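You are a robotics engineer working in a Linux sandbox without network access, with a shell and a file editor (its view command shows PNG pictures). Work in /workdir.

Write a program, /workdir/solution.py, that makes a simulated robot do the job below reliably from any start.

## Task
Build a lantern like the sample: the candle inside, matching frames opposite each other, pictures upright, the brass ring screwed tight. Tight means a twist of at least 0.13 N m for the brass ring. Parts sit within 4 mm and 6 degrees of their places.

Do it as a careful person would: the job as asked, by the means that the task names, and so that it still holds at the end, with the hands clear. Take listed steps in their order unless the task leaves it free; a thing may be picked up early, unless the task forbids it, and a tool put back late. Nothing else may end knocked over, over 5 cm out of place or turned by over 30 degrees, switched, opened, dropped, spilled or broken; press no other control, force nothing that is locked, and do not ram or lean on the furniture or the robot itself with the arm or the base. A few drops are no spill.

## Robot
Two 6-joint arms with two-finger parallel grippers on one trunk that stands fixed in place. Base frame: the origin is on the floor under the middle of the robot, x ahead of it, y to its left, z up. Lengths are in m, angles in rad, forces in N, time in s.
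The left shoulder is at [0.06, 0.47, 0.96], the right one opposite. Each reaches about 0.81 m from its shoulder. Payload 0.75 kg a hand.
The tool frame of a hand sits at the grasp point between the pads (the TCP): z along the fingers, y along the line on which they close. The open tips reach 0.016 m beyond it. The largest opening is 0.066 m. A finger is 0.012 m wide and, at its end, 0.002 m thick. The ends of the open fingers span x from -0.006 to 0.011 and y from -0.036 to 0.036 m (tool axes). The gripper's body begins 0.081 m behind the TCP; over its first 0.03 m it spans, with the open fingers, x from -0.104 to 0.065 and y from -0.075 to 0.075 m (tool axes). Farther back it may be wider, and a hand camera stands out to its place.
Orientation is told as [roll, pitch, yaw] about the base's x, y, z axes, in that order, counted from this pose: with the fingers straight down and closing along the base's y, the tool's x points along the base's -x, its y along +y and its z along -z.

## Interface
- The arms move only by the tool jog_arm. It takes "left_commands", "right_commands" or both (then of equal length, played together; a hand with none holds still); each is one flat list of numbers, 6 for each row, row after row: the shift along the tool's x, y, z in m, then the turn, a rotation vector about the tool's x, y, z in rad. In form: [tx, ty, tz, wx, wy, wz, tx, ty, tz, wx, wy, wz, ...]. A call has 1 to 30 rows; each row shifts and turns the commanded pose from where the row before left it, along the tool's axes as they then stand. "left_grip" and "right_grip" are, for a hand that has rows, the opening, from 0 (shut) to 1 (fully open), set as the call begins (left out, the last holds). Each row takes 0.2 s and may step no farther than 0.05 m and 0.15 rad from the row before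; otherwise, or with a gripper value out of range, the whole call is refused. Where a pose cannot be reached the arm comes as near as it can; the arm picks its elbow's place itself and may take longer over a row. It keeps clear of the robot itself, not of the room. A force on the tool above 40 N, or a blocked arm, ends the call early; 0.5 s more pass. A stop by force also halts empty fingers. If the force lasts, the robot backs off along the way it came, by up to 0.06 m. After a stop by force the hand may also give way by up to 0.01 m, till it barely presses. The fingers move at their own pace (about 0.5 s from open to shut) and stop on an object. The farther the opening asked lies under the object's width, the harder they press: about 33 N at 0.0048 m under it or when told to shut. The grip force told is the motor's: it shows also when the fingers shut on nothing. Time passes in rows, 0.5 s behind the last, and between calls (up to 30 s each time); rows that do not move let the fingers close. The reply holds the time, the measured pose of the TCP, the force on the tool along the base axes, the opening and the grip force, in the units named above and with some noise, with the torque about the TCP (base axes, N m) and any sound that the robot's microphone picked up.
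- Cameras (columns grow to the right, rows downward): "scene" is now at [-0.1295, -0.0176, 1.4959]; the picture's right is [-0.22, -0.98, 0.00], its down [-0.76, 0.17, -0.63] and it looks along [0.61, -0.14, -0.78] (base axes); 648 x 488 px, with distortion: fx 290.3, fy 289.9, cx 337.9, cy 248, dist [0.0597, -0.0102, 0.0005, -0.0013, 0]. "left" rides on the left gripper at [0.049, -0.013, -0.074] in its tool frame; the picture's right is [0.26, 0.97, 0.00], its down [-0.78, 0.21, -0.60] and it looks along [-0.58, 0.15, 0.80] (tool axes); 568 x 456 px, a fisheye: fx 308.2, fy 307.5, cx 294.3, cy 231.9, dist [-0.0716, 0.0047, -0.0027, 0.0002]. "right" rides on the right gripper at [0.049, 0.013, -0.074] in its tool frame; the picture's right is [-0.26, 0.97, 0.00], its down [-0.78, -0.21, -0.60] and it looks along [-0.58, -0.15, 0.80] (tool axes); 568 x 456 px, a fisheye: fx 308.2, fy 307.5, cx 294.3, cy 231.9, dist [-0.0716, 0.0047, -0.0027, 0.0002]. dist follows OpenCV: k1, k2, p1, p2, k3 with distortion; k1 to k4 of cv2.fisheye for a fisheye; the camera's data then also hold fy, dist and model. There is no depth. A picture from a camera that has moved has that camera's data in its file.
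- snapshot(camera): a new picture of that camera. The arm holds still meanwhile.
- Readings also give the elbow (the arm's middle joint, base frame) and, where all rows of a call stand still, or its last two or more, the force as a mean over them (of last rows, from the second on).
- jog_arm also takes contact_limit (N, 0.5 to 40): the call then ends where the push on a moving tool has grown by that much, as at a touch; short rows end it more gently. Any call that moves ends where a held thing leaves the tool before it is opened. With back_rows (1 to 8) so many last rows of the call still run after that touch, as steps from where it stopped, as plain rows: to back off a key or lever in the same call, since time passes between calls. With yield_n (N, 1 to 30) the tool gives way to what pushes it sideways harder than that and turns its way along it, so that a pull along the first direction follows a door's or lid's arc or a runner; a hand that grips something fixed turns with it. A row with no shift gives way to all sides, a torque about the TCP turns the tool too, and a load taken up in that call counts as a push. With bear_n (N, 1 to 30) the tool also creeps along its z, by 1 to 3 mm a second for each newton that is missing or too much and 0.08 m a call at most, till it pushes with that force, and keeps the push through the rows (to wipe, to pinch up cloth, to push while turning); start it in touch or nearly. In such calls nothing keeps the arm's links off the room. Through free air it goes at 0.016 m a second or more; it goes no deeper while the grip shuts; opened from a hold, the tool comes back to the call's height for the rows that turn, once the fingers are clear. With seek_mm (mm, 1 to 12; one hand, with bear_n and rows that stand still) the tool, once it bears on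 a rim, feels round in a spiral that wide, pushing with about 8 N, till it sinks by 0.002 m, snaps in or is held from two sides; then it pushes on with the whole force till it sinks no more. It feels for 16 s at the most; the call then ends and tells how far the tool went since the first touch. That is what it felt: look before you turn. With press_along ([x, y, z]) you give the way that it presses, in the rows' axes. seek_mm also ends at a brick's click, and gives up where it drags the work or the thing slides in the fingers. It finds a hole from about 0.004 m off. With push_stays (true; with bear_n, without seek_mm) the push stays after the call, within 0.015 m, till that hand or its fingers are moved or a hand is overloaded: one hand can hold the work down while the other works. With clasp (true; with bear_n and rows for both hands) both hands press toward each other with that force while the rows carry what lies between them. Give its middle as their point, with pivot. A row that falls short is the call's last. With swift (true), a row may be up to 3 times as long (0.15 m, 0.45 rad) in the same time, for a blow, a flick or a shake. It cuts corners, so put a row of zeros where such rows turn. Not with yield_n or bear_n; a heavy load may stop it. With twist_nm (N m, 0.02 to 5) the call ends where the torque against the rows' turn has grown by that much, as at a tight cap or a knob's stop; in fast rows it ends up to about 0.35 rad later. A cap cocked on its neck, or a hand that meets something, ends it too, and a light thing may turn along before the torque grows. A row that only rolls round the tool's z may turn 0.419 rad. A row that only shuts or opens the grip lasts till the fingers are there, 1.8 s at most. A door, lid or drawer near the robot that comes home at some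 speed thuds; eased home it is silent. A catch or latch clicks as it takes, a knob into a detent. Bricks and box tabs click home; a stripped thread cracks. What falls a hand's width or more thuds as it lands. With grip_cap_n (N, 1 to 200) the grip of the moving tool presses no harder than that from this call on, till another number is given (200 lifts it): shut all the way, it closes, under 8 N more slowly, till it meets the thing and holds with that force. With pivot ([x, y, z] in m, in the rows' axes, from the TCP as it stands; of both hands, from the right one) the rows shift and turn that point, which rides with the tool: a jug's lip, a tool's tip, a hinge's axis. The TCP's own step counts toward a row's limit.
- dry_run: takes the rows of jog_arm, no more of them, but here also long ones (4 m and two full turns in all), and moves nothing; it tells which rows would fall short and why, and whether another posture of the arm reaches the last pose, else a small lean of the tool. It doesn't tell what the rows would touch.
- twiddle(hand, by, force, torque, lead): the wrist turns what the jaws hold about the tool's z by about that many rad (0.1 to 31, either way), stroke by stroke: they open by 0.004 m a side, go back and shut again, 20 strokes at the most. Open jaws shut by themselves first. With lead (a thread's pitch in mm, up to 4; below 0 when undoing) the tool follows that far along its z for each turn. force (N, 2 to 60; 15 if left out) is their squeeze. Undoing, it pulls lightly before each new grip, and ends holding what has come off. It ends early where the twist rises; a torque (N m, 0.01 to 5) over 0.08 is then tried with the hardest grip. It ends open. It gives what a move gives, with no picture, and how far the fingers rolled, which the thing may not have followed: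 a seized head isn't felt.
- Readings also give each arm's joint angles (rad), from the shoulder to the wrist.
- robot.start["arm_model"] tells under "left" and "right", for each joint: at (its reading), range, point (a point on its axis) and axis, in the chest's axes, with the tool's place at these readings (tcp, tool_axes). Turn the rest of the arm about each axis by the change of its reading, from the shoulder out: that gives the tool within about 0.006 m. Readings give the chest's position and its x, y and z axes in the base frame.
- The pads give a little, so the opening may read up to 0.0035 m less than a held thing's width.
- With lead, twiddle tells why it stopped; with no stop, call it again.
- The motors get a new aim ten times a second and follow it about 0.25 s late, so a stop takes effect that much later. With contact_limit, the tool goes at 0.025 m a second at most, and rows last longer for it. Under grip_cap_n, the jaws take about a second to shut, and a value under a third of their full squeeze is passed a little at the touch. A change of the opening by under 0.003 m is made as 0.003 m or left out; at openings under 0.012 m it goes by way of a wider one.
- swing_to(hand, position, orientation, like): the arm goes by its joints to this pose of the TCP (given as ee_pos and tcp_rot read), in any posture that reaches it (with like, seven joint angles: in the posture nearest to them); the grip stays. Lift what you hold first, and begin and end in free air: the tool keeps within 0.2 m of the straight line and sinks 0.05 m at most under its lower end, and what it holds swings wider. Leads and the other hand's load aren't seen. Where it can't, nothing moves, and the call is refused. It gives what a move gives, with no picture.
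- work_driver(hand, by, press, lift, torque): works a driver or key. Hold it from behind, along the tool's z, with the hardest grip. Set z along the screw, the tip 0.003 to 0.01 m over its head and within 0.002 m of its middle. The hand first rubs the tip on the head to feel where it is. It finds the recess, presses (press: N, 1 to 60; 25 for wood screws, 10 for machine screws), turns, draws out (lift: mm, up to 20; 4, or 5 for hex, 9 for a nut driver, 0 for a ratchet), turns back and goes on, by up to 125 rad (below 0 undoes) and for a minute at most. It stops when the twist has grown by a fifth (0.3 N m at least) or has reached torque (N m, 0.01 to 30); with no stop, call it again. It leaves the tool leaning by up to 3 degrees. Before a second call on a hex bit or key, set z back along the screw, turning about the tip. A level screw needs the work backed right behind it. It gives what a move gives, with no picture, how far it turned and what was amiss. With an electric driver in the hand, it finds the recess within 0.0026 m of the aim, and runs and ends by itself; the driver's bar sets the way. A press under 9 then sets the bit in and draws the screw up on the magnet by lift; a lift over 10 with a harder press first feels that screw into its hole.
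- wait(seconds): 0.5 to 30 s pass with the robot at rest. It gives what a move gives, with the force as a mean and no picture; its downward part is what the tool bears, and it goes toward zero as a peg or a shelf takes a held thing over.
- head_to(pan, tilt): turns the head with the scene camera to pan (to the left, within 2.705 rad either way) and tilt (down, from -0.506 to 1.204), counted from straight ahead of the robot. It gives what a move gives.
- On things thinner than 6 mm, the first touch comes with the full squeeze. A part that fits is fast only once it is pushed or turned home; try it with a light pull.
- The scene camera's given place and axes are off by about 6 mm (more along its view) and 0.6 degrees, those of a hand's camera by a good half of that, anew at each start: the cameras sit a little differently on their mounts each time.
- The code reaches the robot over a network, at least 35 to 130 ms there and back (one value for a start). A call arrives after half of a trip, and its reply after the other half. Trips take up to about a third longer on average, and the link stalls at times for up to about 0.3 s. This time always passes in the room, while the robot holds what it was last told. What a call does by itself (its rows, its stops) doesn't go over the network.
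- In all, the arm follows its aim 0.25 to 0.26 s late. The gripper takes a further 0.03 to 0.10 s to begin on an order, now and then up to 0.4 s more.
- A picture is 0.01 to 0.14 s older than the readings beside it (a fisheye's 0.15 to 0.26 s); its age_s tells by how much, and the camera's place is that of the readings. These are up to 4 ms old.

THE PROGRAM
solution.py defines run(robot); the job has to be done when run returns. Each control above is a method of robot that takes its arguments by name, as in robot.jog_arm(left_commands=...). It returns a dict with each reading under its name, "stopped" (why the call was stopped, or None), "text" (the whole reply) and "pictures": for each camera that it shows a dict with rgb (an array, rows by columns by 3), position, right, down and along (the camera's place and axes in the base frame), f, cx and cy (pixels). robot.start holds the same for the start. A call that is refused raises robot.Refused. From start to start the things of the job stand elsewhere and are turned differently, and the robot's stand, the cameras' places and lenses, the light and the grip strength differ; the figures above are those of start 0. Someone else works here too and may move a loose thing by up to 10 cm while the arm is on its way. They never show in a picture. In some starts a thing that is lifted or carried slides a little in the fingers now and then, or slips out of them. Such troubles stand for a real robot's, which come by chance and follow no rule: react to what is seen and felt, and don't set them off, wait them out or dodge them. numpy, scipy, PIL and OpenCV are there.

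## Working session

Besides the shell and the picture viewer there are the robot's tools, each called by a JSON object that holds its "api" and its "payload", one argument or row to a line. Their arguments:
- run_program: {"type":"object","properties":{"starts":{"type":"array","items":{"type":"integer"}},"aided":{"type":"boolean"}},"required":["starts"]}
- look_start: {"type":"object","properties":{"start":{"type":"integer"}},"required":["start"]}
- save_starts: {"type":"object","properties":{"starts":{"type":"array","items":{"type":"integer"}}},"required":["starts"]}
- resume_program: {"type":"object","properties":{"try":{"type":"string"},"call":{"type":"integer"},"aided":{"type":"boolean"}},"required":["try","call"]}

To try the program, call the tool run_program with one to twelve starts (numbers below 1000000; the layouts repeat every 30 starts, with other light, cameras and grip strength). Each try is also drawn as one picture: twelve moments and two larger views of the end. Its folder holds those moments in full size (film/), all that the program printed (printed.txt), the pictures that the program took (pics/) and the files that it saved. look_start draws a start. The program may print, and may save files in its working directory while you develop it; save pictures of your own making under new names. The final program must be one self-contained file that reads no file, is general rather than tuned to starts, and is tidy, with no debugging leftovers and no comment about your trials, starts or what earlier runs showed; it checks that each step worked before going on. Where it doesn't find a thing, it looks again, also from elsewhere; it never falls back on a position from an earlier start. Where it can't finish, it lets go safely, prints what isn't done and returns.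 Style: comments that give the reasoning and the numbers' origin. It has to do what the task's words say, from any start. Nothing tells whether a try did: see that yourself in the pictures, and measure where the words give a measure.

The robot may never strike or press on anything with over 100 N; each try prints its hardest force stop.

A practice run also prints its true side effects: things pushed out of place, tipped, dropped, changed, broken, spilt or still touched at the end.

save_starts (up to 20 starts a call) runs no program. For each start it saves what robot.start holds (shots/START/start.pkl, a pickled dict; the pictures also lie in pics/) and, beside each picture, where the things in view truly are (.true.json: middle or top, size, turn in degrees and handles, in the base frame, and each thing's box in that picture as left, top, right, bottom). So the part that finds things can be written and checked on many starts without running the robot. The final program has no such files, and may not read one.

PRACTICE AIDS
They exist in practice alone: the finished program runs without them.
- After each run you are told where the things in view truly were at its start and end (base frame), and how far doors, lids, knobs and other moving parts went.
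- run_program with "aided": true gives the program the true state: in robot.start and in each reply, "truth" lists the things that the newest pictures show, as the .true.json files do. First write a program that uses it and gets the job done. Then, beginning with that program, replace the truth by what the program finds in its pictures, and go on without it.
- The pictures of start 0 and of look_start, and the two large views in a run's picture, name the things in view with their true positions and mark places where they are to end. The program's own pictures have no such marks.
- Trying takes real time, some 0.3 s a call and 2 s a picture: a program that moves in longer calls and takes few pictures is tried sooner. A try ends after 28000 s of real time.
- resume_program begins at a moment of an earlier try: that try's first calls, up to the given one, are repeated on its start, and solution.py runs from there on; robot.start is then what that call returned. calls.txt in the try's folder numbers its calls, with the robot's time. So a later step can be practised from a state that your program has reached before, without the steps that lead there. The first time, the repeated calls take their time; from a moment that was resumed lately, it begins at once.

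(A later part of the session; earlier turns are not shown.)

```bash
cd /workdir && cat src/g_scout.py
```

```text
# ---------------------------------------------------------- finding things
# How far a fit may move a thing. Each doubt is the play that it has there.
LOOSE = doubt(10, 3, 0.7, 8)    # a thing at rest, as one arm sees it
TUMBLED = doubt(6, 6, 15, 20)
IN_SLOT = doubt(1, 0.3, 0.3, 0.1)
ON_STUD = doubt(0.3, 2.5, 1, 8)
# The pads leave a held thing free only in their own plane, its x-z plane.
IN_HAND = np.r_[3 * MM, 1 * MM, 2 * MM, 0.4 * DEG, 2 * DEG, 0.4 * DEG]
STILL_HELD = doubt(0.2, 0.2, 0.1, 0.1)
SET_DOWN = doubt(0.5, 4, 0.5, 0.5)
OTHER_CAMERA = doubt(4, 4, 0.3, 0.3)    # a calibration holds to 2-5 mm elsewhere
# A true fit finds over half of a thing's edges, unless much of it is out of
# view. Other edges mimic up to 0.3 in a wide search, and 0.2 at one place.
SURE, LIKELY = 0.42, 0.33
# Distance, azimuth, slant and roll of the pictures that calibrate an arm.
SURVEY_VIEWS = [(0.25, 0, 10, 0), (0.22, 35, 35, 0), (0.22, -35, 35, 0),
                (0.25, 0, 45, 0), (0.22, 0, 20, 70), (0.22, 0, 20, -70)]
# A search goes round the likely place, and looks from other sides.
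SEARCH_VIEWS = [(shift(x, y), place) for x, y, place in (
    (0, 0, (0.35, 0, 15)), (0, 0, (0.33, -40, 30)), (0, 0.1, (0.33, 40, 30)),
    (0, -0.1, (0.42, 0, 5)), (0.1, 0, (0.35, 0, 30)), (-0.1, 0, (0.35, 0, 5)))]
SQUARE_TURNS = range(-45, 45, 6)
RING_TURNS = range(0, 180, 10)


def ring_rests(spot):
    """The poses in which the ring may rest: upright, leaning on something with
    its nut's rim down, or on its side, where the eye droops by 10 degrees."""
    rests = spun(shift(*spot[:2], TRAY_FLOOR), range(0, 180, 20))
    for lean in np.array([35, 65, 100]) * DEG:
        high = NUT_RADIUS * np.sin(lean) + 0.02 * np.cos(lean)
        middle = shift(*spot[:2], TRAY_FLOOR + high) @ turn(lean * X)
        rests += [T @ turn(roll * DEG * Z) @ shift(z=-0.02)
                  for T in spun(middle, range(0, 360, 15))
                  for roll in range(0, 180, 36)]
    return rests


def fallen_rests(thing):
    """The poses in which a thing may rest under where it has fallen from: on
    the table, or 2 cm higher on the board or the base. A post or a frame may
    lean on something, or lie."""
    slender = thing.shape in (POST, *FRAMES.values())
    return [T @ turn(lean * DEG * X) for z in (5 * MM, 20 * MM)
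            for T in spun(shift(*thing.T[:2, 3], TABLE + z), range(0, 360, 10))
            for lean in range(0, 91 if slender else 1, 15)]


def in_place(T, place):
    """Whether a part stands in a hole. One that has missed it leans, or stands
    at least 8 mm too high."""
    off = (inv(place) @ T)[:3, 3]
    return (norm(off[:2]) < 6 * MM and abs(off[2] + 2 * MM) < 6.5 * MM
            and lean_of(inv(place) @ T) < 3 * DEG)


def follow(views, body, others, arm):
    """Fit a body that may have slid or swivelled between an arm's pads. Steps
    from its pose are taken for as long as they fit clearly better, since
    other edges nearby would lead a free fit astray."""
    steps = [np.eye(4)] + [twist(way * six) for way in (-1, 1) for six in (
        np.r_[5 * MM, 0, 0, 0, 0, 0], np.r_[0, 0, 5 * MM, 0, 0, 0],
        np.r_[0, 0, 11 * MM, 0, 0, 0], np.r_[0, 0, 0, 0, 5 * DEG, 0])]
    fit(views, [body], others)
    for _ in range(4):
        pads = shift(*carry(inv(body.T) @ arm.tool(), PADS_AT * Z))
        trial = Body(body.name, body.shape, body.T, IN_HAND)
        find(views, trial, 0, [body.T @ pads @ step @ inv(pads) for step in steps],
             others)
        if trial.support < body.support + 0.04:
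            break
        body.T, body.support = trial.T, trial.support


class Scout(Cell):
    """Finds the things with the hands' cameras, and finds them again."""

    def __init__(self, robot):
        super().__init__(robot)
        self.lost = {}          # the things to seek, and whether each has fallen
        self.places = {}        # of the parts that go on the base, in its axes

    def look_at(self, arm, point, distance, azimuth=0, slant=20, roll=0,
                camera_doubt=FIXED):
        """Take a View of a point. Angles are in degrees, the azimuth counted
        from the way out from the shoulder."""
        self.face(arm, point, distance,
                  heading(point - arm.shoulder) + azimuth * DEG, slant * DEG,
                  roll * DEG)
        return self.snapshot(arm, camera_doubt)

    def match(self, views, thing, thing_doubt, span=0.012, poses=None, least=SURE):
        """Whether a thing and its riders show within a span of its pose, or
        of some other poses. If so, that is its pose from now on."""
        whole = thing.whole(thing_doubt)
        find(views, whole, span, poses, self.rest(thing))
        NOTE('match', thing.name, round(whole.support, 2), twist_of(inv(thing.T) @ whole.T) * 1e3 if span < .05 else whole.T[:3, 3] * 1e3)
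        if whole.support > least:
            thing.T = whole.T
        return whole.support > least

    def lose(self, thing, fallen=False):
        """Note that a thing must be sought; returns the Trouble to raise."""
        self.lost[thing] = fallen or self.lost.get(thing, False)
        return Trouble(f'the {thing.name} is not where it was')

    def carrier(self, thing):
        return next((body for body in self.things if thing in body.riders), None)

    def sight_base(self, arm, view, span, turns):
        """Add a view of the base to the survey, if the base shows in it."""
        base = Body('base', BASE, self.base.T, FIXED)
        cov = find([view], base, span, spun(base.T, turns))
        NOTE('calib', round(base.support, 2), (base.T - self.base.T)[:2, 3] * 1e3)
        if base.support > SURE:
            self.survey.add(arm, base.T, view.T, cov[6:, 6:])
            self.base.T = self.survey.base()
        return base.support > SURE

    def calibrate(self, arm):
        """Survey an arm on the base. If the views disagree, the base has been
        moved meanwhile, and they are taken anew."""
        self.survey.forget(arm)
        guess = self.base.T
        for aside, place in SEARCH_VIEWS:
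            self.base.T = aside @ guess
            view = self.look_at(arm, self.base.T[:3, 3], *place, 0, RAW_CAMERA)
            if self.sight_base(arm, view, 0.16, SQUARE_TURNS):
                break
        else:
            self.base.T = guess
            raise Trouble('the base is not to be seen')
        for place in SURVEY_VIEWS:
            view = self.look_at(arm, carry(self.base.T, BASE_HIGH * Z), *place,
                                RAW_CAMERA)
            if not self.sight_base(arm, view, 0.04, (-6, 0, 6)):
                raise Trouble('the base is not where it was')
        if not self.survey.agrees(arm):
            raise Trouble('the views of the base disagree')

    def search(self, arm, thing, poses=None, thing_doubt=LOOSE, span=0.12):
        """Look for a thing within some 20 cm of some poses, by default of its
        own one, turned any way. Other edges may mimic it in one view, so a
        second one has to agree."""
        def shows(views, aside):
            for twin in self.rest(thing):
                if twin.name == thing.name:
                    views[-1].blank(twin.shape, twin.T)
            return self.match(views, thing, thing_doubt, span,
                              [aside @ T for T in poses])

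        guess, poses = thing.T, poses or spun(thing.T, SQUARE_TURNS)
        for aside, place in SEARCH_VIEWS:
            views = [self.look_at(arm, carry(aside @ poses[0], thing.shape.middle),
                                  *place)]
            if shows(views, aside):
                views.append(self.look_at(
                    arm, carry(thing.T, thing.shape.middle), 0.3,
                    30 if place[1] <= 0 else -30, 30, 0, OTHER_CAMERA))
                if shows(views, aside):
                    views[1].doubt = FIXED
                    return views
        thing.T = guess
        raise Trouble(f'the {thing.name} is not to be seen')

    def find_ring(self):
        """The ring may lie in any way, which is too much to scan the table
        for. So each brass patch is tried, and then looked at from close by."""
        arm, ring = self.right, self.ring
        guess = carry(ring.T, RING.middle)
        for aside, place in SEARCH_VIEWS:
            view = self.look_at(arm, carry(aside, guess), *place)
            spots = view.spots('brass', TRAY_FLOOR + 0.01)
            for spot in sorted(spots, key=lambda spot: norm(spot - guess)):
                rests = ring_rests(spot)
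                if (norm(spot - guess) < 0.3
                        and self.match([view], ring, TUMBLED, 0.016, rests)):
                    views = [self.look_at(arm, spot, 0.18, azimuth, 25, 0,
                                          SURVEYED_CAMERA)
                             for azimuth in (-50, 30)]
                    if self.match(views, ring, TUMBLED, 0.016, rests):
                        NOTE('ring', carry(ring.T, 0.0237 * Z) * 1e3, lean_of(ring.T) / DEG)
                        return
        raise Trouble('the ring is not to be seen')

    def find_rack(self):
        """The board is found by the rows of posts and frames that stand in it.
        Each frame's colour, which goes with its picture, is then looked up."""
        board = self.board
        board.riders = [Body('post', POST, board.T @ T, LOOSE)
                        for T in POST_PLACES]
        views = self.search(self.left, board, spun(board.T, range(-16, 17, 4)))
        for T in FRAME_PLACES:
            frames = [Body(colour + ' frame', shape, board.T @ T, IN_SLOT)
                      for colour, shape in FRAMES.items()]
            for frame_ in frames:
                fit(views, [frame_], board.riders)
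            NOTE('colours', [round(f.support, 2) for f in frames])
            board.riders.append(max(frames, key=lambda f: f.support))
            board.riders[-1].T, board.riders[-1].doubt = board.T @ T, LOOSE
        if sum(part.shape is FRAMES['white'] for part in board.riders) != 2:
            raise Trouble('the frames are not two pairs')
        self.things += [board, *board.riders]

    def find_fallen(self, arm, thing):
        """Seek a fallen thing. It may well have dropped into a hole, the one
        it came from or the one it was meant for; it then rides there again."""
        seats = [(self.board, T) for T in POST_PLACES + FRAME_PLACES]
        rests = fallen_rests(thing)
        if thing in self.places:
            seats.append((self.base, self.places[thing]))
            rests.append(self.base.T @ self.places[thing])
        self.search(arm, thing, rests, TUMBLED, 0.08)
        NOTE('fallen', thing.T[:3, 3] * 1e3, lean_of(thing.T) / DEG, heading(thing.T[:, 0]) / DEG)
        for carrier, place in seats:
            if in_place(thing.T, carrier.T @ place):
                thing.T = carrier.T @ place
                carrier.riders.append(thing)

    def locate(self, thing):
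        """Seek a lost thing: first in what it stood in, then round about."""
        # The right hand alone reaches the tray; else an empty one sees more.
        in_tray = thing.T[1, 3] < -0.15
        arm = self.right if in_tray else min(self.link.arms, key=lambda arm: (
            arm.load is not None, norm(thing.T[:3, 3] - arm.shoulder)))
        carrier = self.carrier(thing)
        if carrier and not self.match(
                self.search(arm, carrier), thing, thing.doubt, 0.004,
                spun(thing.T, RING_TURNS) if thing.shape is RING else None):
            carrier.riders.remove(thing)
            self.lose(thing, fallen=True)
        if not self.carrier(thing):
            if thing.shape is RING:
                self.find_ring()
            elif self.lost[thing]:
                self.find_fallen(arm, thing)
            else:
                self.search(arm, thing, [thing.T] if thing.shape is CANDLE else None)
        del self.lost[thing]
        self.travel(arm, self.home(arm))

    def measure(self, arm, thing):
        """Find a thing from where the hand is, so in this arm's own terms. A
        post alone shows its turn only to 4 degrees, enough to wedge it in its
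        hole; so what a thing stands in is found first, and holds it."""
        views = [self.snapshot(arm, FIXED)]
        carrier, thing_doubt, span = self.carrier(thing), thing.doubt, 0.012
        if carrier:
            if not self.match(views, carrier, LOOSE, least=LIKELY):
                raise self.lose(carrier)
            thing_doubt, span = ON_STUD if thing.shape is RING else IN_SLOT, 0
        if not self.match(views, thing, thing_doubt, span, least=LIKELY):
            raise self.lose(thing)

    def watch(self, arm, seat, target, low, distance, slant, normal=None):
        """Bring the other hand's camera to where it sees a seat and a target
        over it, clear of an arm that will come down to the pose `low`. A flat
        thing is seen from within 20 degrees of its normal."""
        other = self.other(arm)
        azimuth = heading(target - other.shoulder)
        if normal is not None:
            off = wrap(heading(normal) - azimuth, np.pi)
            azimuth += off - np.clip(off, -20 * DEG, 20 * DEG)
        self.face(other, target, distance, azimuth, slant * DEG, 0,
                  [body for T in (arm.goal, low, low @ BACK)
                   for body in arm.bodies(T)], seat)
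        NOTE('watch', normal is not None and (lambda d: (round(wrap(heading(d) - heading(normal), np.pi) / DEG), round(norm(d) * 1e3), round(np.arccos(-unit(d)[2]) / DEG)))(target - (other.goal @ other.mount)[:3, 3]))

    def sight(self, arm, part, seat, part_doubt):
        """Find a part and its seat as both hands see them, in this arm's
        terms."""
        own = self.snapshot(arm, FIXED)
        side = self.snapshot(self.other(arm), doubt(4, 4, 0.01, 0.01))
        seat.T = standing(seat.T[:3, 3], heading(seat.T[:, 0]))
        seen, under = part.whole(part_doubt), seat.whole(FIXED)
        others = self.rest(part, seat)
        find([side], under, 0.012, None, others + [seen])
        if under.support < SURE:
            raise self.lose(seat)
        # The other arm's terms differ by up to 5 mm, so its camera is placed
        # by what both cameras see: the seat, which may have been nudged, or
        # else the roof, which covers that.
        camera = inv(under.T) @ side.T
        if part.shape is ROOF:
            follow([own], seen, others, arm)
            twin = Body('roof', seen.shape, seen.T, FIXED)
            find([side], twin, 0.012, None, others + [under])
            places = [seen.T @ inv(twin.T) @ side.T @ inv(camera)]
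        else:
            places = [seat.T] + scan([own], under.shape, [seat.T], 0.012,
                                     others + [seen])
        under.doubt, side.doubt = doubt(10, 3, 0.3, 8), OTHER_CAMERA
        trials = []
        for under.T in places:
            side.T = under.T @ camera
            fit([own, side], [under], others + [seen])
            trials.append((under.support, under.T, side.T))
        _, under.T, side.T = max(trials, key=lambda trial: trial[0])
        side.doubt = doubt(1, 1, 0.01, 0.01)
        follow([own, side], seen, others + [under], arm)
        side.doubt = OTHER_CAMERA
        fit([own, side], [seen, under], others, (3, 2, 2))
        NOTE('sight', round(seen.support, 2), twist_of(inv(part.T) @ seen.T) * 1e3, round(under.support, 2), twist_of(inv(seat.T) @ under.T) * 1e3, [round(t[0], 2) for t in trials])
        part.T, part.support, seat.T = seen.T, seen.support, under.T
```

```bash
cd /workdir && cat src/b_arm.py
```

```text
# -------------------------------------------------------------------- arms
# Link lengths and joint ranges as robot.start["arm_model"] gives them.
ELBOW = np.array([0.0595, 0.0, 0.3])
FOREARM = 0.3
WRIST_TO_TCP = 0.1998
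JOINT_LOW = np.array([-3.054, -1.815, 0.035, -3.054, -1.833, -3.054])
JOINT_HIGH = np.array([3.054, 1.222, 3.107, 3.054, 2.199, 3.054])
STRETCH = 0.598        # shoulder to wrist; the elbow is straight at 0.606
OPENING = 0.066
PADS_AT = 0.007        # the pads' middle, beyond the TCP
STRIDE = 0.025         # of a row in free air: half of what a row may be
# N m a radian: torque over lag with the tool blocked (the wrist's are rough).
STIFFNESS = np.array([300, 265, 227, 100, 100, 100])


class Arm:
    """One arm, moved in true coordinates.

    Two things lie between a command and the true tool: the dead band of each
    joint, which shows in the readings, and an offset of each joint, which
    shows only in pictures (see Survey). Both are taken out here.
    """

    def __init__(self, link, hand):
        self.link, self.hand = link, hand
        side = 1 if hand == 'left' else -1
        self.shoulder = np.array([0.06, 0.47 * side, 0.9601])
        self.sense = np.array([-side, 1, 1, -side, 1, -side])
        self.offsets = np.zeros(6)
        self.read(link.robot.start)
        picture = link.robot.start['pictures'][hand]
        self.told_mount = inv(self.fk(self.q)) @ camera_pose(picture)
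        self.mount = self.told_mount.copy()
        self.load = None                # the Body in the jaws,
        self.hold = np.eye(4)           # its pose in the tool frame,
        self.grasp = np.eye(4)          # and the grip that was meant
        self.stopped = False            # whether the command may be astray
        self.resume(self.fk(self.q))

    def resume(self, command):
        """Take up from a commanded pose that the robot has set itself."""
        self.command, self.goal = command, self.tool()
        self.aim = self.q.copy()        # the joint readings that are meant
        self.trim = np.zeros(6)         # what feedback has added to them
        self.push = np.zeros(6)         # and what makes the tool press
        self.way = np.zeros(6)          # the edge of its band a joint is at

    def elbow(self, q):
        return (shift(*self.shoulder) @ turn(q[0] * Z) @ turn(q[1] * Y)
                @ shift(*ELBOW) @ turn(q[2] * Y))

    def fk(self, q):
        return (self.elbow(q) @ shift(z=FOREARM) @ turn(q[3] * Z)
                @ turn(q[4] * Y) @ turn(q[5] * Z) @ shift(z=WRIST_TO_TCP))

    def jacobian(self, q, tip=np.eye(4)):
        back = inv(self.fk(q) @ tip)
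        return np.column_stack([twist_of(back @ self.fk(q + d) @ tip) / 1e-6
                                for d in np.eye(6) * 1e-6])

    def wrist(self, T):
        return T[:3, 3] - WRIST_TO_TCP * T[:3, 2]

    def stretch(self, T):
        return norm(self.wrist(T) - self.shoulder)

    def ik(self, T):
        """Joint angles with the elbow up and the wrist bent down."""
        w = self.wrist(T) - self.shoulder
        upper = norm(ELBOW)
        cosine = (w @ w - upper ** 2 - FOREARM ** 2) / (2 * upper * FOREARM)
        bend = np.arccos(np.clip(cosine, -1, 1))
        crank = np.arctan2(ELBOW[0], ELBOW[2])
        rise = np.arctan2(norm(w[:2]), w[2]) - np.arctan2(
            FOREARM * np.sin(bend), upper + FOREARM * np.cos(bend))
        M = (turn(heading(w) * Z) @ turn((rise + bend) * Y)).T @ T
        return np.array([heading(w), rise - crank, bend + crank,
                         np.arctan2(M[1, 2], M[0, 2]),
                         np.arccos(np.clip(M[2, 2], -1, 1)),
                         np.arctan2(M[2, 1], -M[2, 0])])

    def reaches(self, T, spare=0.0):
        """Whether a true pose is in reach, with some metres to spare, and
        clear of the arm's own foot, its stops and the straight wrist."""
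        q = self.ik(T) - self.offsets
        margin = 0.05 + 5 * spare
        return (self.stretch(T) < STRETCH - spare
                and norm(T[:2, 3] - self.shoulder[:2]) > 0.2
                and 0.42 < q[2] < 2.65 - margin
                and q[4] > 0.15 + margin and abs(q[3]) < 2.0
                and (q > JOINT_LOW + margin).all()
                and (q < JOINT_HIGH - margin).all())

    def read(self, reply):
        # Angles are told to 0.1 degree but the TCP's place to 0.1 mm, so the
        # joints are mended to agree with that place.
        q = np.delete(reply[self.hand + '_joint angles'], 2) * self.sense
        T = self.fk(q)
        J = self.jacobian(q)[:3]
        off = T[:3, :3].T @ (reply[self.hand + '_ee_pos'] - T[:3, 3])
        self.q = q + J.T @ np.linalg.solve(J @ J.T + 0.005 * np.eye(3), off)
        self.width = reply[self.hand + '_gripper_width']
        self.torque = np.array(reply[self.hand + '_ft_torque'])

    def dropped(self):
        """Whether the jaws that should hold something have shut on nothing."""
        return self.load is not None and self.width < 2 * MM

    def tool(self):
        return self.fk(self.q + self.offsets)

    def bodies(self, T, width=None):
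        """The hand and the forearm with the tool at a pose: with the jaws
        open so wide, or else as they are and with their load."""
        bodies = [Body('hand', hand_shape(round(width or self.width, 3)), T),
                  Body('forearm', FOREARM_SHAPE, self.elbow(self.ik(T)))]
        if self.load and not width:
            bodies.append(Body('load', self.load.shape, T @ self.hold))
        return bodies

    def raised(self, T, rise):
        """The pose so much higher, drawn in if that is out of reach."""
        T = shift(z=rise) @ T
        w = self.wrist(T) - self.shoulder
        limit = np.sqrt(max((STRETCH - 5 * MM) ** 2 - w[2] ** 2, 0.01))
        return shift(*w[:2] * min(limit / norm(w[:2]) - 1, 0)) @ T

    def swing(self, T):
        """Go by the joints. This also ties the command to a known pose."""
        rpy = Rotation.from_matrix(T[:3, :3] @ np.diag([-1, 1, -1]))
        self.link.call('swing_to', hand=self.hand, position=T[:3, 3].tolist(),
                       orientation=rpy.as_euler('xyz').tolist(),
                       like=np.insert(self.ik(T) * self.sense, 2, 0).tolist())
        self.resume(T)
        self.stopped = False

    def line(self, start, goal, step):
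        """Poses from start to goal, or None if one is out of reach. The wrist
        goes straight, since that line never leaves the ball of reach."""
        spin = twist_of(inv(start) @ goal)[3:]
        length = norm(goal[:3, 3] - start[:3, 3])
        a, b = self.wrist(start), self.wrist(goal)
        spins = [spin]
        if norm(spin) > 1.5:            # the wrist's stop may be in the way
            spins.append(spin - 2 * np.pi * unit(spin))
        for spin in spins:
            count = int(np.ceil(max(length, norm(spin) / 4, 1e-6) / step))
            poses = []
            for s in np.arange(1, count + 1) / count:
                T = start @ turn(s * spin)
                T[:3, 3] = a + s * (b - a) + WRIST_TO_TCP * T[:3, 2]
                poses.append(T)
            joints = np.array([self.ik(T) for T in [start] + poses])
            if (abs(np.diff(joints, axis=0)).max() < 0.7
                    and all(self.reaches(T, -3 * MM) for T in poses[1:])
                    and self.reaches(goal, -3 * MM)):
                return poses
        return None

    def play(self, commands, **options):
        """Send commanded poses as rows; True if they all ran."""
        rows = []
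        for T in commands:
            six = twist_of(inv(self.command) @ T)
            count = int(max(norm(six[:3]) / 0.048, norm(six[3:]) / 0.14)) + 1
            start = self.command
            for s in np.arange(1, count + 1) / count:
                ahead = start @ twist(s * six)
                rows.append(twist_of(inv(self.command) @ ahead))
                self.command = ahead
        for first in range(0, len(rows), 30):
            options[self.hand + '_commands'] = np.ravel(
                rows[first:first + 30]).tolist()
            reply = self.link.call('jog_arm', **options)
            if reply['stopped'] or 'out of reach' in reply['text']:
                self.resume(self.fk(self.q))
                self.stopped = True
                return False
        return True

    def band(self, q):
        """Friction leaves each joint anywhere in a band beside its command.
        These are the bands' middles and half widths, as reading less command.
        The shoulder's grows with the lever of the arm's weight."""
        T = self.fk(q)
        middle = (0.35 * self.elbow(q)[:3, 3] + 0.4 * self.wrist(T)
                  + 0.25 * T[:3, 3])
        lever = (middle - self.shoulder) @ level(q[0])
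        return (np.array([0.8, 4 + 50 * lever, 6.5, 0, 0.5, 0]) * 1e-3,
                np.array([2.3, 6 + 35 * lever, 7, 2.5, 2.5, 2.5]) * 1e-3)

    def drive(self, aims, rest, **options):
        """Take the joints through a list of readings, then rest for some
        rows. The command of a joint that reverses jumps across its band."""
        commands = []
        for aim in aims:
            moving = abs(aim - self.aim) > 4e-4
            way = np.where(moving, np.sign(aim - self.aim), self.way)
            middle, half = self.band(aim)
            if not commands and (way != self.way).any():
                commands.append(self.fk(self.aim - middle + way * half))
            self.way, self.aim = way, np.where(moving, aim, self.aim)
            commands.append(self.fk(self.aim - middle + way * half))
        if not self.play(commands + commands[-1:] * rest, **options):
            raise Trouble(f'the {self.hand} arm was stopped on its way')

    def path(self, start, goals, step=STRIDE):
        """Poses through the goals, with a halt at each corner, which the
        lagging arm would cut otherwise."""
        poses = []
        for a, b in zip([start, *goals], goals):
            leg = self.line(a, b, step)
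            if leg is None:
                return None
            poses += [a] + leg
        return poses

    def move(self, *goals, step=STRIDE, rest=0, **options):
        """Go through true poses, by so many metres a row. A goal beyond a
        contact is a gentle push, of 0.4 to 3 N a millimetre."""
        poses = self.path(self.goal, goals, step)
        if poses is None:
            raise Trouble(f'a pose is out of reach of the {self.hand} arm')
        self.goal = poses[-1]
        extra = self.trim + self.push - self.offsets
        self.drive([self.ik(T) + extra for T in poses[1:]], rest, **options)

    def miss(self, tip=np.eye(4)):
        """The twist from a point that rides with the tool to its goal."""
        return twist_of(inv(self.tool() @ tip) @ self.goal @ tip)

    def learn(self, gain, tip=np.eye(4)):
        """Trim the next moves by a share of what the last one has missed.
        Errors that hardly move the point are scatter, and are left."""
        weight = np.array([1, 1, 1, 0.1, 0.1, 0.1])
        J = weight[:, None] * self.jacobian(self.q, tip)
        self.trim += np.linalg.solve(J.T @ J + 6e-4 * np.eye(6),
                                     J.T @ (weight * gain * self.miss(tip)))

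    def glide(self, goals, tip=np.eye(4)):
        """Come down through goals in a row, in free air. The joints then
        keep their ways, so that their misses stay alike and can be trimmed
        away, down to the 0.5 mm by which each row scatters."""
        for goal in goals:
            self.move(goal, step=0.008, rest=1)
            # A stretched arm misses its height by up to 9 mm.
            if (self.tool() - goal)[2, 3] > 14 * MM:
                raise Trouble(f'the {self.hand} hand has met something')
            self.learn(0.5, tip)

    def hover(self, goal, height):
        """Feel for something hard that the tool meets at about a goal, and
        come to rest at a height over that touch."""
        self.glide([shift(z=h * MM) @ goal for h in (30, 14, 8)])
        for h in (5, 3, 1, -1):
            self.move(shift(z=h * MM) @ goal, rest=1)
            lag = (self.tool() - self.goal)[2, 3]
            NOTE('feel', h, round(lag * 1e3, 1), self.force[2])
            if lag > 1.5 * MM:
                break
        goal = shift(z=lag + height) @ self.goal
        self.move(shift(z=6 * MM) @ goal)
        self.glide([shift(z=3 * MM) @ goal, goal])

    def press(self, force):
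        """Bear straight down on what the tool touches, from now on. A lower
        goal would also shove it outward, by 0.6 mm a millimetre; so each
        joint is set back by just the torque that this force asks of it."""
        J = self.jacobian(self.q)[:3]
        self.push = -force * self.tool()[2, :3] @ J / STIFFNESS
        self.move(self.goal, rest=2)

    def relax(self):
        """Stop pushing, and stay where the tool has got to. The slight rise
        turns the shoulder's friction round, which would keep up the push."""
        self.goal = self.tool()
        self.trim[:] = self.push[:] = 0
        self.move(shift(z=0.5 * MM) @ self.goal, rest=1)

    def jiggle(self):
        """Shake the load by some 2 mm and 1 degree, with the waist and the
        wrist. The other joints hold still, and so keep up their push."""
        beats = np.sin(np.outer(np.arange(1, 17), [1, 0, 0, 0, 2, 3]) * np.pi / 8)
        self.drive(self.aim + beats * [0.003, 0, 0, 0, 0.005, 0.02], 1)

    def roll(self, angle):
        """Turn the last joint alone, so that the others keep up their push."""
        self.goal = self.goal @ turn(angle * Z)
        self.drive([self.aim + angle * np.eye(6)[5]], 0)

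    def grip(self, width):
        """Set the jaws' opening (m); 0 shuts them on what is between."""
        self.play([self.command], grip_cap_n=200,
                  **{self.hand + '_grip': float(min(width / OPENING, 1))})


def camera_pose(picture):
    T = frame(picture['position'], picture['right'], picture['down'],
              picture['along'])
    return twist(twist_of(T))


class Link:
    """The robot, with the arms' readings kept up to date."""

    def __init__(self, robot):
        self.robot = robot
        self.arms = [Arm(self, 'left'), Arm(self, 'right')]

    def call(self, name, **arguments):
        try:
            reply = getattr(self.robot, name)(**arguments)
        except self.robot.Refused as refusal:
            raise Trouble(f'{name} was refused: {refusal}') from None
        if 'left_ee_pos' in reply:
            for arm in self.arms:
                arm.read(reply)
        return reply
```

```bash
cd /workdir && cat src/d_vision.py && cat src/c_shapes.py
```

```text
# ------------------------------------------------------------------ seeing

def soft(x):
    return 0.5 + 0.5 * np.tanh(x)


class View:
    """A hand camera's picture, with the pose that it was taken from."""

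    def __init__(self, picture, T, doubt):
        self.T, self.doubt = T, doubt
        self.focal = np.array([picture['f'], picture['fy']], np.float32)
        self.centre = np.array([picture['cx'], picture['cy']], np.float32)
        self.lens = [float(k) for k in picture['dist']]
        self.rgb = cv2.GaussianBlur(picture['rgb'].astype(np.float32) + 6,
                                    (0, 0), 0.6)
        rows, columns = np.indices(self.rgb.shape[:2])
        # The fisheye's picture ends in a circle of some 290 px.
        self.free = (np.hypot(columns - self.centre[0], rows - self.centre[1])
                     < 280).astype(np.uint8)
        self.free[:4] = self.free[-4:] = self.free[:, :4] = self.free[:, -4:] = 0
        self.near = []          # bodies that hide things from this camera
        self.likes, self.maps = {}, {}

    def project(self, P):
        """Pixels of points in the camera's axes (OpenCV's fisheye model)."""
        r = np.hypot(P[..., 0], P[..., 1]) + 1e-9
        angle = np.minimum(np.arctan2(r, P[..., 2]), 1.5)
        a2, k = angle * angle, self.lens
        bent = angle * (1 + a2 * (k[0] + a2 * (k[1] + a2 * (k[2] + a2 * k[3]))))
        return P[..., :2] * (bent / r)[..., None] * self.focal + self.centre

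    def index(self, pixels):
        high, wide = self.free.shape
        return ((pixels[..., 1] + 0.5).astype(np.int32).clip(0, high - 1),
                (pixels[..., 0] + 0.5).astype(np.int32).clip(0, wide - 1))

    def blank(self, shape, T):
        """Leave out the part of the picture that a shape covers."""
        for corners in shape.corners:
            P = carry(inv(self.T) @ T, corners)
            P = np.vstack([(P[:, None] * s + P * (1 - s)).reshape(-1, 3)
                           for s in (0.15, 0.3, 0.5)])
            P = P[P[:, 2] > 0.3 * norm(P)]
            if len(P):
                outline = cv2.convexHull(self.project(P).astype(np.int32))
                cv2.fillConvexPoly(self.free, outline, 0)
                cv2.polylines(self.free, [outline], True, 0, 9)

    def like(self, colour):
        """How much each pixel looks like a colour, from 0 to 1. Ratios of the
        channels are used, since light and exposure vary; the limits lie
        midway between the parts' colours and those of their surroundings."""
        if colour not in self.likes:
            r, g, b = cv2.split(cv2.log(self.rgb))
            rg, gb = r - g, g - b
            if colour == 'red':
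                like = soft((rg - 0.62) / 0.2)
            elif colour == 'green':
                like = soft((-rg - 0.2) / 0.15)
            elif colour == 'brass':
                like = soft((gb - rg - 0.32) / 0.1) * soft((0.4 - abs(rg - 0.25)) / 0.1)
            elif colour == 'yellow':    # brass that mirrors the red roof
                like = soft((gb - 0.35) / 0.1)
            elif colour == 'white':
                like = soft((0.3 - abs(rg + gb)) / 0.12) * soft((g - 4) / 0.3)
            elif colour == 'cream':
                like = (soft((0.3 - abs(rg + gb)) / 0.08)
                        * soft((g - cv2.blur(g, (61, 61)) - 0.15) / 0.1))
            elif colour == 'tan':
                like = soft((0.14 - abs(gb - 0.33)) / 0.05) * soft((0.3 - rg) / 0.06)
            else:       # the base's wood, which is brighter than its holes
                like = (soft((rg + gb - 0.35) / 0.15) * soft((0.7 - rg) / 0.15)
                        * soft((r - cv2.blur(r, (13, 13))) / 0.06 + 0.5))
            self.likes[colour] = like.astype(np.float32)
        return self.likes[colour]

    def spots(self, colour, height):
        """The places, at a height, of the largest patches of a colour."""
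        patches = cv2.morphologyEx((self.like(colour) > 0.5) * self.free,
                                   cv2.MORPH_CLOSE, np.ones((7, 7)))
        _, _, sizes, middles = cv2.connectedComponentsWithStats(patches)
        found = []
        for k in np.argsort(-sizes[1:, 4])[:6] + 1:
            ray = self.T[:3, :3] @ np.r_[cv2.fisheye.undistortPoints(
                ((middles[k] - self.centre) / self.focal)[None, None],
                np.eye(3), np.array(self.lens)).ravel(), 1]
            if sizes[k, 4] > 30 and ray[2] < 0:
                found.append(self.T[:3, 3] + ray * (height - self.T[2, 3]) / ray[2])
        return found

    def edge_maps(self, colour):
        """For 12 outward directions, how near each pixel is to such an edge
        of that colour. They serve the coarse search."""
        if colour not in self.maps:
            like, size = self.like(colour), self.free.shape[::-1]
            smooth = cv2.GaussianBlur(self.rgb, (0, 0), 0.8)
            bright = smooth.mean(axis=2) + 20
            dx = cv2.Sobel(smooth, cv2.CV_32F, 1, 0) / 4
            dy = cv2.Sobel(smooth, cv2.CV_32F, 0, 1) / 4
            maps = []
            for angle in np.arange(12) * np.pi / 6:
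                c, s = float(np.cos(angle)), float(np.sin(angle))
                across = cv2.transform(abs(dx * c + dy * s)
                                       - 0.6 * abs(dy * c - dx * s),
                                       np.ones((1, 3)) / 2)
                inner, outer = [cv2.warpAffine(
                    like, np.array([[1, 0, k * c], [0, 1, k * s]]), size)
                    for k in (2, -2)]
                weight = edge_weight(across.clip(0) / bright, inner, outer)
                weight = cv2.dilate(weight * self.free, np.ones((3, 3)))
                maps.append(cv2.GaussianBlur(weight, (0, 0), 1.5))
            self.maps[colour] = np.array(maps)
        return self.maps[colour]

    def outline(self, shape, T, others=(), every=1):
        """The edge points of a shape that should show from here: their places
        in its own axes, pixels, outward normals in the picture and colours."""
        points = shape.points[::every]
        P, along, first, second = (points[:, k:k + 3] for k in (0, 3, 6, 9))
        radius = points[:, 12:]
        eye = carry(inv(T), self.T[:3, 3])
        sight = unit(eye - P)
        facing = np.column_stack([(first * sight).sum(1),
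                                  (second * sight).sum(1)])
        # Outward is away from the face that is turned most to the camera,
        # and always away from a top face.
        own = (facing[:, 0] > facing[:, 1]) | ((first[:, 2] > 0.99)
                                               & (facing[:, 0] > 0.1))
        out = np.where(own[:, None], second, first)
        out -= (out * first).sum(1)[:, None] * first * own[:, None]
        out -= (out * second).sum(1)[:, None] * second * ~own[:, None]
        side = unit(np.cross(along, sight))
        slope = radius / norm(eye - P)[:, None]
        P = P + radius * (side * np.sqrt(1 - slope ** 2) + sight * slope)
        out = np.where(radius != 0, side * np.sign(radius), out)
        # A crease between two faces in view stands out only if it is sharp,
        # and if neither face is seen at a graze.
        crease = (facing.min(1) > 0.1) & ((first * second).sum(1) < 0.3)
        shown = np.where(radius[:, 0] != 0, abs((along * sight).sum(1)) < 0.96,
                         crease | ((facing.max(1) > 0) & (facing.min(1) < 0)))
        shown &= ~hidden(shape, eye, P)
        for other in (*others, *self.near):
            to_other = inv(other.T) @ T
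            shown &= ~hidden(other.shape, carry(to_other, eye),
                             carry(to_other, P))
        to_camera = inv(self.T) @ T
        pixels, ahead, beside = (self.project(carry(to_camera, P + 1e-4 * d))
                                 for d in (0, along, out))
        normals = unit(ahead - pixels)[:, ::-1] * [-1, 1]
        normals *= np.sign(((beside - pixels) * normals).sum(1))[:, None]
        colours = np.array(shape.colours[::every])
        # Points crowd on an edge that is seen end on, and then count less:
        # one that has 4 px to itself, at a pitch of 4 mm, counts as 1.
        shares = (norm(ahead - pixels) * 10).clip(0, 1.5)
        return [a[shown] for a in (P, pixels, normals, colours, shares)]

    def edges_across(self, pixels, normals, colours, reach):
        """Where edges cross each normal within reach (px), and their worth."""
        steps = np.arange(-reach - 2, reach + 2.1, 0.5)
        line = pixels[:, None] + normals[:, None] * steps[:, None]
        sideways = normals[:, None, ::-1] * [-1.3, 1.3]

        def sample(picture):
            return sum(cv2.remap(picture, (line + k * sideways).astype(np.float32),
                                 None, cv2.INTER_CUBIC) for k in (-1, 0, 1)) / 3

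        rgb, like = sample(self.rgb), np.zeros(line.shape[:2])
        for colour in set(colours):
            like[colours == colour] = sample(self.like(colour))[colours == colour]
        rise = norm(rgb[:, 4:] - rgb[:, :-4])
        before, peak, after = rise[:, 1:-3], rise[:, 2:-2], rise[:, 3:-1]
        at = steps[4:-4] + 0.25 * (before - after) / np.minimum(
            before - 2 * peak + after, -1e-6)
        worth = edge_weight(peak / (rgb[:, 4:-4].mean(axis=2) + 20),
                            like[:, :-8], like[:, 8:])
        worth *= ((peak >= before) & (peak > after)
                  & self.free[self.index(line[:, 4:-4])].astype(bool))
        return at.clip(-reach - 1, reach + 1), worth.clip(0)


def edge_weight(contrast, inner, outer):
    """An edge counts if it stands out of the grain and has the part's colour
    inside, and the more if it has another colour outside."""
    square = contrast * contrast
    return square / (square + 0.012) * inner * (1 - 0.6 * outer)


def hidden(shape, eye, points):
    """Which points lie behind one of a shape's solids, seen from the eye."""
    result = np.zeros(len(points), bool)
    for planes in shape.solids:
        start = planes[:, :3] @ eye + planes[:, 3] + 0.3 * MM
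        rate = (points - eye) @ planes[:, :3].T + 1e-12
        s = -start / rate
        result |= (np.where(rate < 0, s, 0).max(1).clip(0)
                   < np.where(rate > 0, s, 1).min(1).clip(None, 1))
    return result


def sliding(P, gradients):
    """How pixels move along their normals with a twist of the points."""
    return np.hstack([gradients, np.cross(P, gradients)])


def fit(views, bodies, others=(), reaches=(6, 3, 2, 2)):
    """Move bodies and cameras, within their doubts, till the bodies' edges lie
    on the pictures' edges. Each point is drawn to all edges near it, by their
    worth, and "near" shrinks round by round, so that a wrong edge next to the
    right one does no harm. A last unknown takes up the 0.3 px by which blur
    shifts all edges in or out. Returns the covariance of the twists."""
    movers = list(bodies) + list(views)
    starts = [mover.T for mover in movers]
    prior = 1 / np.concatenate([mover.doubt for mover in movers] + [[0.3]]) ** 2
    for reach in reaches:
        blocks, masked = [], np.zeros(len(bodies))
        for v, view in enumerate(views, len(bodies)):
            for b, body in enumerate(bodies):
                rest = [o for o in (*bodies, *others) if o is not body]
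                found = view.outline(body.shape, body.T, rest)
                free = view.free[view.index(found[1])] > 0
                masked[b] += (~free).sum()
                if not free.any():
                    continue
                P, pixels, normals, colours, shares = (a[free] for a in found)
                to_camera = inv(view.T) @ body.T
                C = carry(to_camera, P)
                G = np.column_stack([((view.project(C + d) - pixels) * normals)
                                     .sum(1) / 1e-6 for d in np.eye(3) * 1e-6])
                J = np.zeros((len(P), len(prior)))
                J[:, -1] = 1
                J[:, 6 * b:6 * b + 6] = sliding(P, G @ to_camera[:3, :3])
                J[:, 6 * v:6 * v + 6] = -sliding(C, G)
                blocks.append((J, np.full(len(P), b), shares, *view.edges_across(
                    pixels, normals, colours, reach)))
        if not blocks:
            for body in bodies:
                body.support = 0
            return np.diag(1 / prior[:-1])
        J, owner, shares, at, worth = (np.concatenate(a) for a in zip(*blocks))
        done = np.concatenate([twist_of(inv(start) @ mover.T)
                               for start, mover in zip(starts, movers)] + [[0]])
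        x = np.zeros(len(prior))
        for near in np.geomspace(reach / 2, max(reach / 5, 0.6), 8):
            pull = worth * np.exp(-0.5 * ((at - (J @ x)[:, None]) / near) ** 2)
            total = pull.sum(1) + 1e-9
            weight = shares * total / (total + 0.15) / max(near, 1)
            H = J.T @ (J * weight[:, None]) + np.diag(prior)
            x = np.linalg.solve(
                H, J.T @ (weight * (pull * at).sum(1) / total) - prior * done)
        for mover, six in zip(movers, x[:-1].reshape(-1, 6)):
            mover.T = mover.T @ twist(six)
    for b, body in enumerate(bodies):
        # A few points fit anywhere, so those out of view count a little too.
        mine = shares * (owner == b)
        body.support = (mine @ (total / 0.2).clip(0, 1)
                        / (mine.sum() + 0.15 * masked[b] + 15))
    return np.linalg.inv(H)[:-1, :-1]


def scan(views, shape, poses, span, others=()):
    """The likeliest places of a shape that has one of the poses, shifted on
    the table by up to span."""
    step = 0.01 * norm(poses[0][:3, 3] - views[0].T[:3, 3])     # about 3 px
    tile = min(span, 0.04)
    ticks = np.arange(-tile, tile + step / 2, step)
    grid = np.array([(x, y, 0) for x in ticks for y in ticks])
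    tiles = int(np.ceil(span / tile - 0.01))
    middles = (2 * np.arange(tiles) - tiles + 1) * tile
    every = len(shape.points) // 250 + 1
    found = []
    for x, y, pose in itertools.product(middles, middles, poses):
        T = shift(x, y) @ pose
        score, shown = np.zeros(len(grid)), np.zeros(len(grid))
        for view in views:
            P, _, normals, colours, _ = view.outline(shape, T, others, every)
            index = view.index(view.project(
                carry(inv(view.T) @ T, P).astype(np.float32)[:, None]
                + (grid @ view.T[:3, :3]).astype(np.float32)))
            way = np.round(heading(normals.T) * 6 / np.pi).astype(int) % 12
            for colour in set(colours):
                mine = colours == colour
                score += view.edge_maps(colour)[
                    way[mine, None], index[0][mine], index[1][mine]].sum(0)
            shown += 0.7 * view.free[index].sum(0) + 0.3 * len(P)
        score /= shown + 30
        found.append((score.max(), shift(*grid[score.argmax()]) @ T))
    best = []
    for _, T in sorted(found, key=lambda f: -f[0]):
        if len(best) < 4 + len(poses) // 25 and all(
                norm(twist_of(inv(B) @ T) * [1, 1, 1, 0.03, 0.03, 0.03]) > 0.012
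                for B in best):
            best.append(T)
    return best


def find(views, body, span, poses=None, others=()):
    """Scan for a body round its pose, or round some other poses, fit the
    likeliest places and keep the best. Returns the fit's covariance."""
    cameras = [view.T for view in views]
    trials = []
    poses = poses or [body.T]
    for T in scan(views, body.shape, poses, span, others) if span else poses:
        body.T = T
        cov = fit(views, [body], others)
        trials.append((body.support, body.T, cov, [view.T for view in views]))
        for view, T in zip(views, cameras):
            view.T = T
    body.support, body.T, cov, cameras = max(trials, key=lambda t: t[0])
    for view, T in zip(views, cameras):
        view.T = T
    return cov


# ------------------------------------------------------------------ shapes

def box(length, width, low, high, x=0.0, y=0.0):
    return [(x + i * length / 2, y + j * width / 2, z)
            for i in (-1, 1) for j in (-1, 1) for z in (low, high)]


class Shape:
    """A rigid model: convex solids, which hide and block, and points along
    its edges, which are sought in pictures. Each point has the way its edge
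    runs, the normals of the two faces that meet there, and a colour. A point
    with a radius lies on the centre line of a round part instead."""

    def __init__(self):
        self.solids, self.corners, self.colours = [], [], []
        self.points = np.zeros((0, 13))
        self.dots = np.zeros((0, 3))        # along the solids' edges

    def point(self, at, along, first, second, colour, radius=0.0):
        self.points = np.vstack([self.points,
                                 np.r_[at, along, first, second, radius]])
        self.colours.append(colour)

    def edge(self, a, b, first, second, colour, radius=0.0, pitch=4 * MM):
        a, b = np.array(a), np.array(b)
        inset = 2.5 * MM / norm(b - a)          # blur rounds the corners off
        for s in np.linspace(inset, 1 - inset, int(norm(b - a) / pitch) + 1):
            self.point(a + s * (b - a), unit(b - a), first, second, colour,
                       radius)

    def solid(self, corners, colour=None):
        hull = ConvexHull(corners)
        self.corners.append(np.array(corners))
        # The planes of its bounding box tell the gap off a sharp edge better.
        bounds = np.column_stack([np.vstack([np.eye(3), -np.eye(3)]),
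                                  np.r_[-hull.max_bound, hull.min_bound]])
        self.solids.append(np.unique(
            np.vstack([hull.equations, bounds]).round(6) + 0.0, axis=0))
        normals = hull.equations[:, :3]
        for i, others in enumerate(hull.neighbors):
            for k, j in enumerate(others):
                if i < j and normals[i] @ normals[j] < 0.99:
                    a, b = hull.points[np.delete(hull.simplices[i], k)]
                    self.dots = np.vstack([self.dots, np.linspace(
                        a, b, int(norm(b - a) / 0.015) + 2)])
                    if colour and norm(b - a) > 7 * MM:
                        self.edge(a, b, normals[i], normals[j], colour)
        self.dots = np.unique(self.dots.round(5), axis=0)
        self.middle = self.dots.mean(axis=0)
        self.radius = norm(self.dots - self.middle).max()
        return self

    def outside(self, points):
        """How far the nearest point lies outside (less, off a corner)."""
        return min((planes[:, :3] @ points.T + planes[:, 3:]).max(0).min()
                   for planes in self.solids)

    def hole(self, T, length, width, colour):
        """The rim of an oblong hole in the face that is T's x-y plane."""
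        corners = carry(T, [(i * length / 2, j * width / 2, 0) for i, j in
                            ((-1, -1), (1, -1), (1, 1), (-1, 1))])
        for a, b in zip(corners, np.roll(corners, -1, axis=0)):
            self.edge(a, b, T[:3, 2], np.cross(T[:3, 2], unit(b - a)), colour)

    def rim(self, radius, z, face, outward, colour):
        for angle in np.arange(32) * np.pi / 16:
            out = level(angle)
            self.point(radius * out + z * Z, np.cross(Z, out), face * Z,
                       outward * out, colour)

    def cylinder(self, radius, low, high, colour, top_colour, bevel=0.0):
        self.solid([radius * level(angle) + z * Z for z in (low, high)
                    for angle in np.arange(12) * np.pi / 6])
        self.rim(radius, low, -1, 1, colour)
        self.rim(radius - bevel, high, 1, 1, top_colour)
        for side in (-1, 1):
            self.edge(low * Z, high * Z, Z, Z, colour, side * radius, 2 * MM)
        return self

    def add(self, other, T):
        for corners in other.corners:
            self.solid(carry(T, corners))
        points = other.points.copy()
        for k in range(0, 12, 3):
            points[:, k:k + 3] = points[:, k:k + 3] @ T[:3, :3].T
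        points[:, :3] += T[:3, 3]
        self.points = np.vstack([self.points, points])
        self.colours += other.colours
        return self


class Body:
    """A shape at a pose. Its doubt is the spread of the twist, in its own
    axes, by which that pose may be wrong."""

    def __init__(self, name, shape, T, doubt=None):
        self.name, self.shape, self.doubt = name, shape, doubt
        self.riders = []        # the bodies that stand in it and move with it
        self.support = 0.0      # the share of its edges that a fit has found
        self.relabel(T)

    def relabel(self, T):
        """Call another of a symmetrical body's equal poses its own."""
        self._T = T

    @property
    def T(self):
        return self._T

    @T.setter
    def T(self, T):
        for rider in self.riders:
            rider.T = T @ inv(self._T) @ rider.T
        self._T = T

    def whole(self, doubt):
        """This body and its riders as one."""
        shape = Shape().add(self.shape, np.eye(4))
        for rider in self.riders:
            shape.add(rider.shape, inv(self.T) @ rider.T)
        return Body(self.name, shape, self.T, doubt)

    def gap(self, other):
        """About how far two bodies are apart; below 0 if they overlap."""
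        a, b = self.shape, other.shape
        apart = (norm(carry(self.T, a.middle) - carry(other.T, b.middle))
                 - a.radius - b.radius)
        if apart > 0.04:
            return apart
        T = inv(self.T) @ other.T
        return min(a.outside(carry(T, b.dots)),
                   b.outside(carry(inv(T), a.dots)))


# The parts' measures (m), taken from close pictures. Each has its origin in
# the middle of its underside.
TABLE, TRAY_FLOOR = 0.75, 0.756
BASE_SIDE, BASE_HIGH = 0.136, 0.026
HOLES_AT, HOLE_DEEP = 0.050, 0.012      # sockets and slots, from the middle
POST_SIDE, POST_LONG = 0.016, 0.116
FRAME_WIDE, FRAME_THICK, FRAME_LONG = 0.076, 0.012, 0.114
CANDLE_RADIUS, CANDLE_LONG = 0.019, 0.060
WINDOW, WINDOW_AT = (0.056, 0.086), 0.061
CAP_SIDE, CAP_TOP, STUD_TOP = 0.0357, 0.0578, 0.066
EAVE_AT, CAP_AT, SKIRT_DEEP = 0.0128, 0.0388, 0.008
NUT_RADIUS, NUT_HIGH = 0.012, 0.011
EYE_AT, EYE_RADIUS, WIRE_RADIUS = 0.0295, 0.015, 0.0028
QUARTERS = [turn(k * np.pi / 2 * Z) for k in range(4)]
HALVES = QUARTERS[::2]


def base_shape():
    shape = Shape().solid(box(BASE_SIDE, BASE_SIDE, 0, BASE_HIGH), 'wood')
    for quarter in QUARTERS:
        shape.hole(quarter @ shift(HOLES_AT, HOLES_AT, BASE_HIGH),
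                   0.0167, 0.0167, 'wood')
        shape.hole(quarter @ shift(0, HOLES_AT, BASE_HIGH),
                   0.0767, 0.0127, 'wood')
    shape.rim(0.0196, BASE_HIGH, 1, -1, 'wood')
    return shape


def chamfered(length, width, high):
    """A bar whose ends taper by 1 mm a side over their last 2 mm."""
    return (box(length, width, 2 * MM, high - 2 * MM)
            + box(length - 2 * MM, width - 2 * MM, 0, high))


def frame_shape(colour):
    """Four rails round a clear pane, whose picture hides its middle."""
    whole = Shape().solid(chamfered(FRAME_WIDE, FRAME_THICK, FRAME_LONG), colour)
    shape = Shape()
    shape.points, shape.colours = whole.points, whole.colours
    low, high = WINDOW_AT + np.array([-0.5, 0.5]) * WINDOW[1]
    rail = (FRAME_WIDE - WINDOW[0]) / 2
    for side in (-1, 1):
        shape.hole(shift(0, side * FRAME_THICK / 2, WINDOW_AT)
                   @ turn(-side * np.pi / 2 * X), *WINDOW, colour)
        shape.solid(box(rail, FRAME_THICK, 1 * MM, FRAME_LONG - 1 * MM,
                        side * (FRAME_WIDE - rail) / 2))
    for ends in ((1 * MM, low), (high, FRAME_LONG - 1 * MM)):
        shape.solid(box(FRAME_WIDE, FRAME_THICK, *ends))
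    return shape.solid(box(0.036, 1 * MM, low + 0.02, high - 0.02))


def roof_shape():
    shape = Shape().solid(box(0.146, 0.146, EAVE_AT, EAVE_AT)
                          + box(CAP_SIDE, CAP_SIDE, CAP_AT, CAP_AT), 'red')
    shape.solid(box(0.136, 0.136, 0, EAVE_AT + 1 * MM), 'red')     # the skirt
    shape.solid(box(CAP_SIDE, CAP_SIDE, CAP_AT, CAP_TOP), 'white')
    return shape.solid(box(0.004, 0.004, CAP_TOP, STUD_TOP))


def ring_shape():
    """An eye nut: the eye stands on the nut, in the x-z plane."""
    shape = Shape().cylinder(NUT_RADIUS, 0, NUT_HIGH, 'yellow', 'brass')
    for angle in np.linspace(-70, 250, 28) * DEG:
        out = np.array([np.cos(angle), 0, np.sin(angle)])
        for side in (-1, 1):
            shape.point(EYE_AT * Z + EYE_RADIUS * out, np.cross(Y, out), Z, Z,
                        'brass', side * WIRE_RADIUS)
    # The eye hides nothing of itself, so its solid is a mere leaf.
    return shape.solid([EYE_AT * Z + side * 0.2 * MM * Y
                        + (EYE_RADIUS + WIRE_RADIUS) * level(angle)[[0, 2, 1]]
                        for angle in np.arange(8) * np.pi / 4
                        for side in (-1, 1)])


def finger_shape(width):
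    """The fingers in the tool frame, so far apart. Their measures (mm), and
    those of the rest of the hand, are from the other hand's pictures."""
    shape = Shape()
    for side in (-1, 1):
        shape.solid([(x * MM, side * (width / 2 + y * MM), z * MM)
                     for xs, ys, z in (((-4, 9), (0, 2), 16),
                                       ((-23, 27), (1, 25), -42),
                                       ((-17, 21), (3, 27), -81))
                     for x in xs for y in ys])
    return shape


@functools.lru_cache(None)
def hand_shape(width):
    """The fingers with the rail, the camera, the bracket and the wrist."""
    shape = finger_shape(width)
    for length, wide, low, high, x in ((58, 146, -102, -81, -1),
                                       (28, 52, -88, -66, 52),
                                       (80, 50, -137, -95, -70),
                                       (66, 66, -225, -102, 0)):
        shape.solid(np.array(box(length, wide, low, high, x)) * MM)
    return shape


BASE, ROOF, RING = base_shape(), roof_shape(), ring_shape()
POST = Shape().solid(chamfered(POST_SIDE, POST_SIDE, POST_LONG), 'red')
FRAMES = {colour: frame_shape(colour) for colour in ('white', 'green')}
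CANDLE = Shape().cylinder(CANDLE_RADIUS, 0, CANDLE_LONG, 'tan', 'cream', 1 * MM)
# The sample is known by its roof, which its pedestal lifts to this height.
SAMPLE_ROOF = 0.898
SAMPLE = (Shape().add(ROOF, np.eye(4)).add(RING, shift(z=CAP_TOP))
          .solid(box(0.14, 0.14, TABLE - SAMPLE_ROOF, 0)))
FOREARM_SHAPE = Shape().solid(box(0.07, 0.07, -0.03, FOREARM))
BOARD = Shape().solid(box(0.19, 0.21, 0, 0.018))
# The board's x runs from the frames to the posts, its y along their rows.
POST_PLACES = [shift(0.058, k * 0.052, 0.007) for k in (-1.5, -0.5, 0.5, 1.5)]
FRAME_PLACES = [shift(-0.093) @ place for place in POST_PLACES]
```

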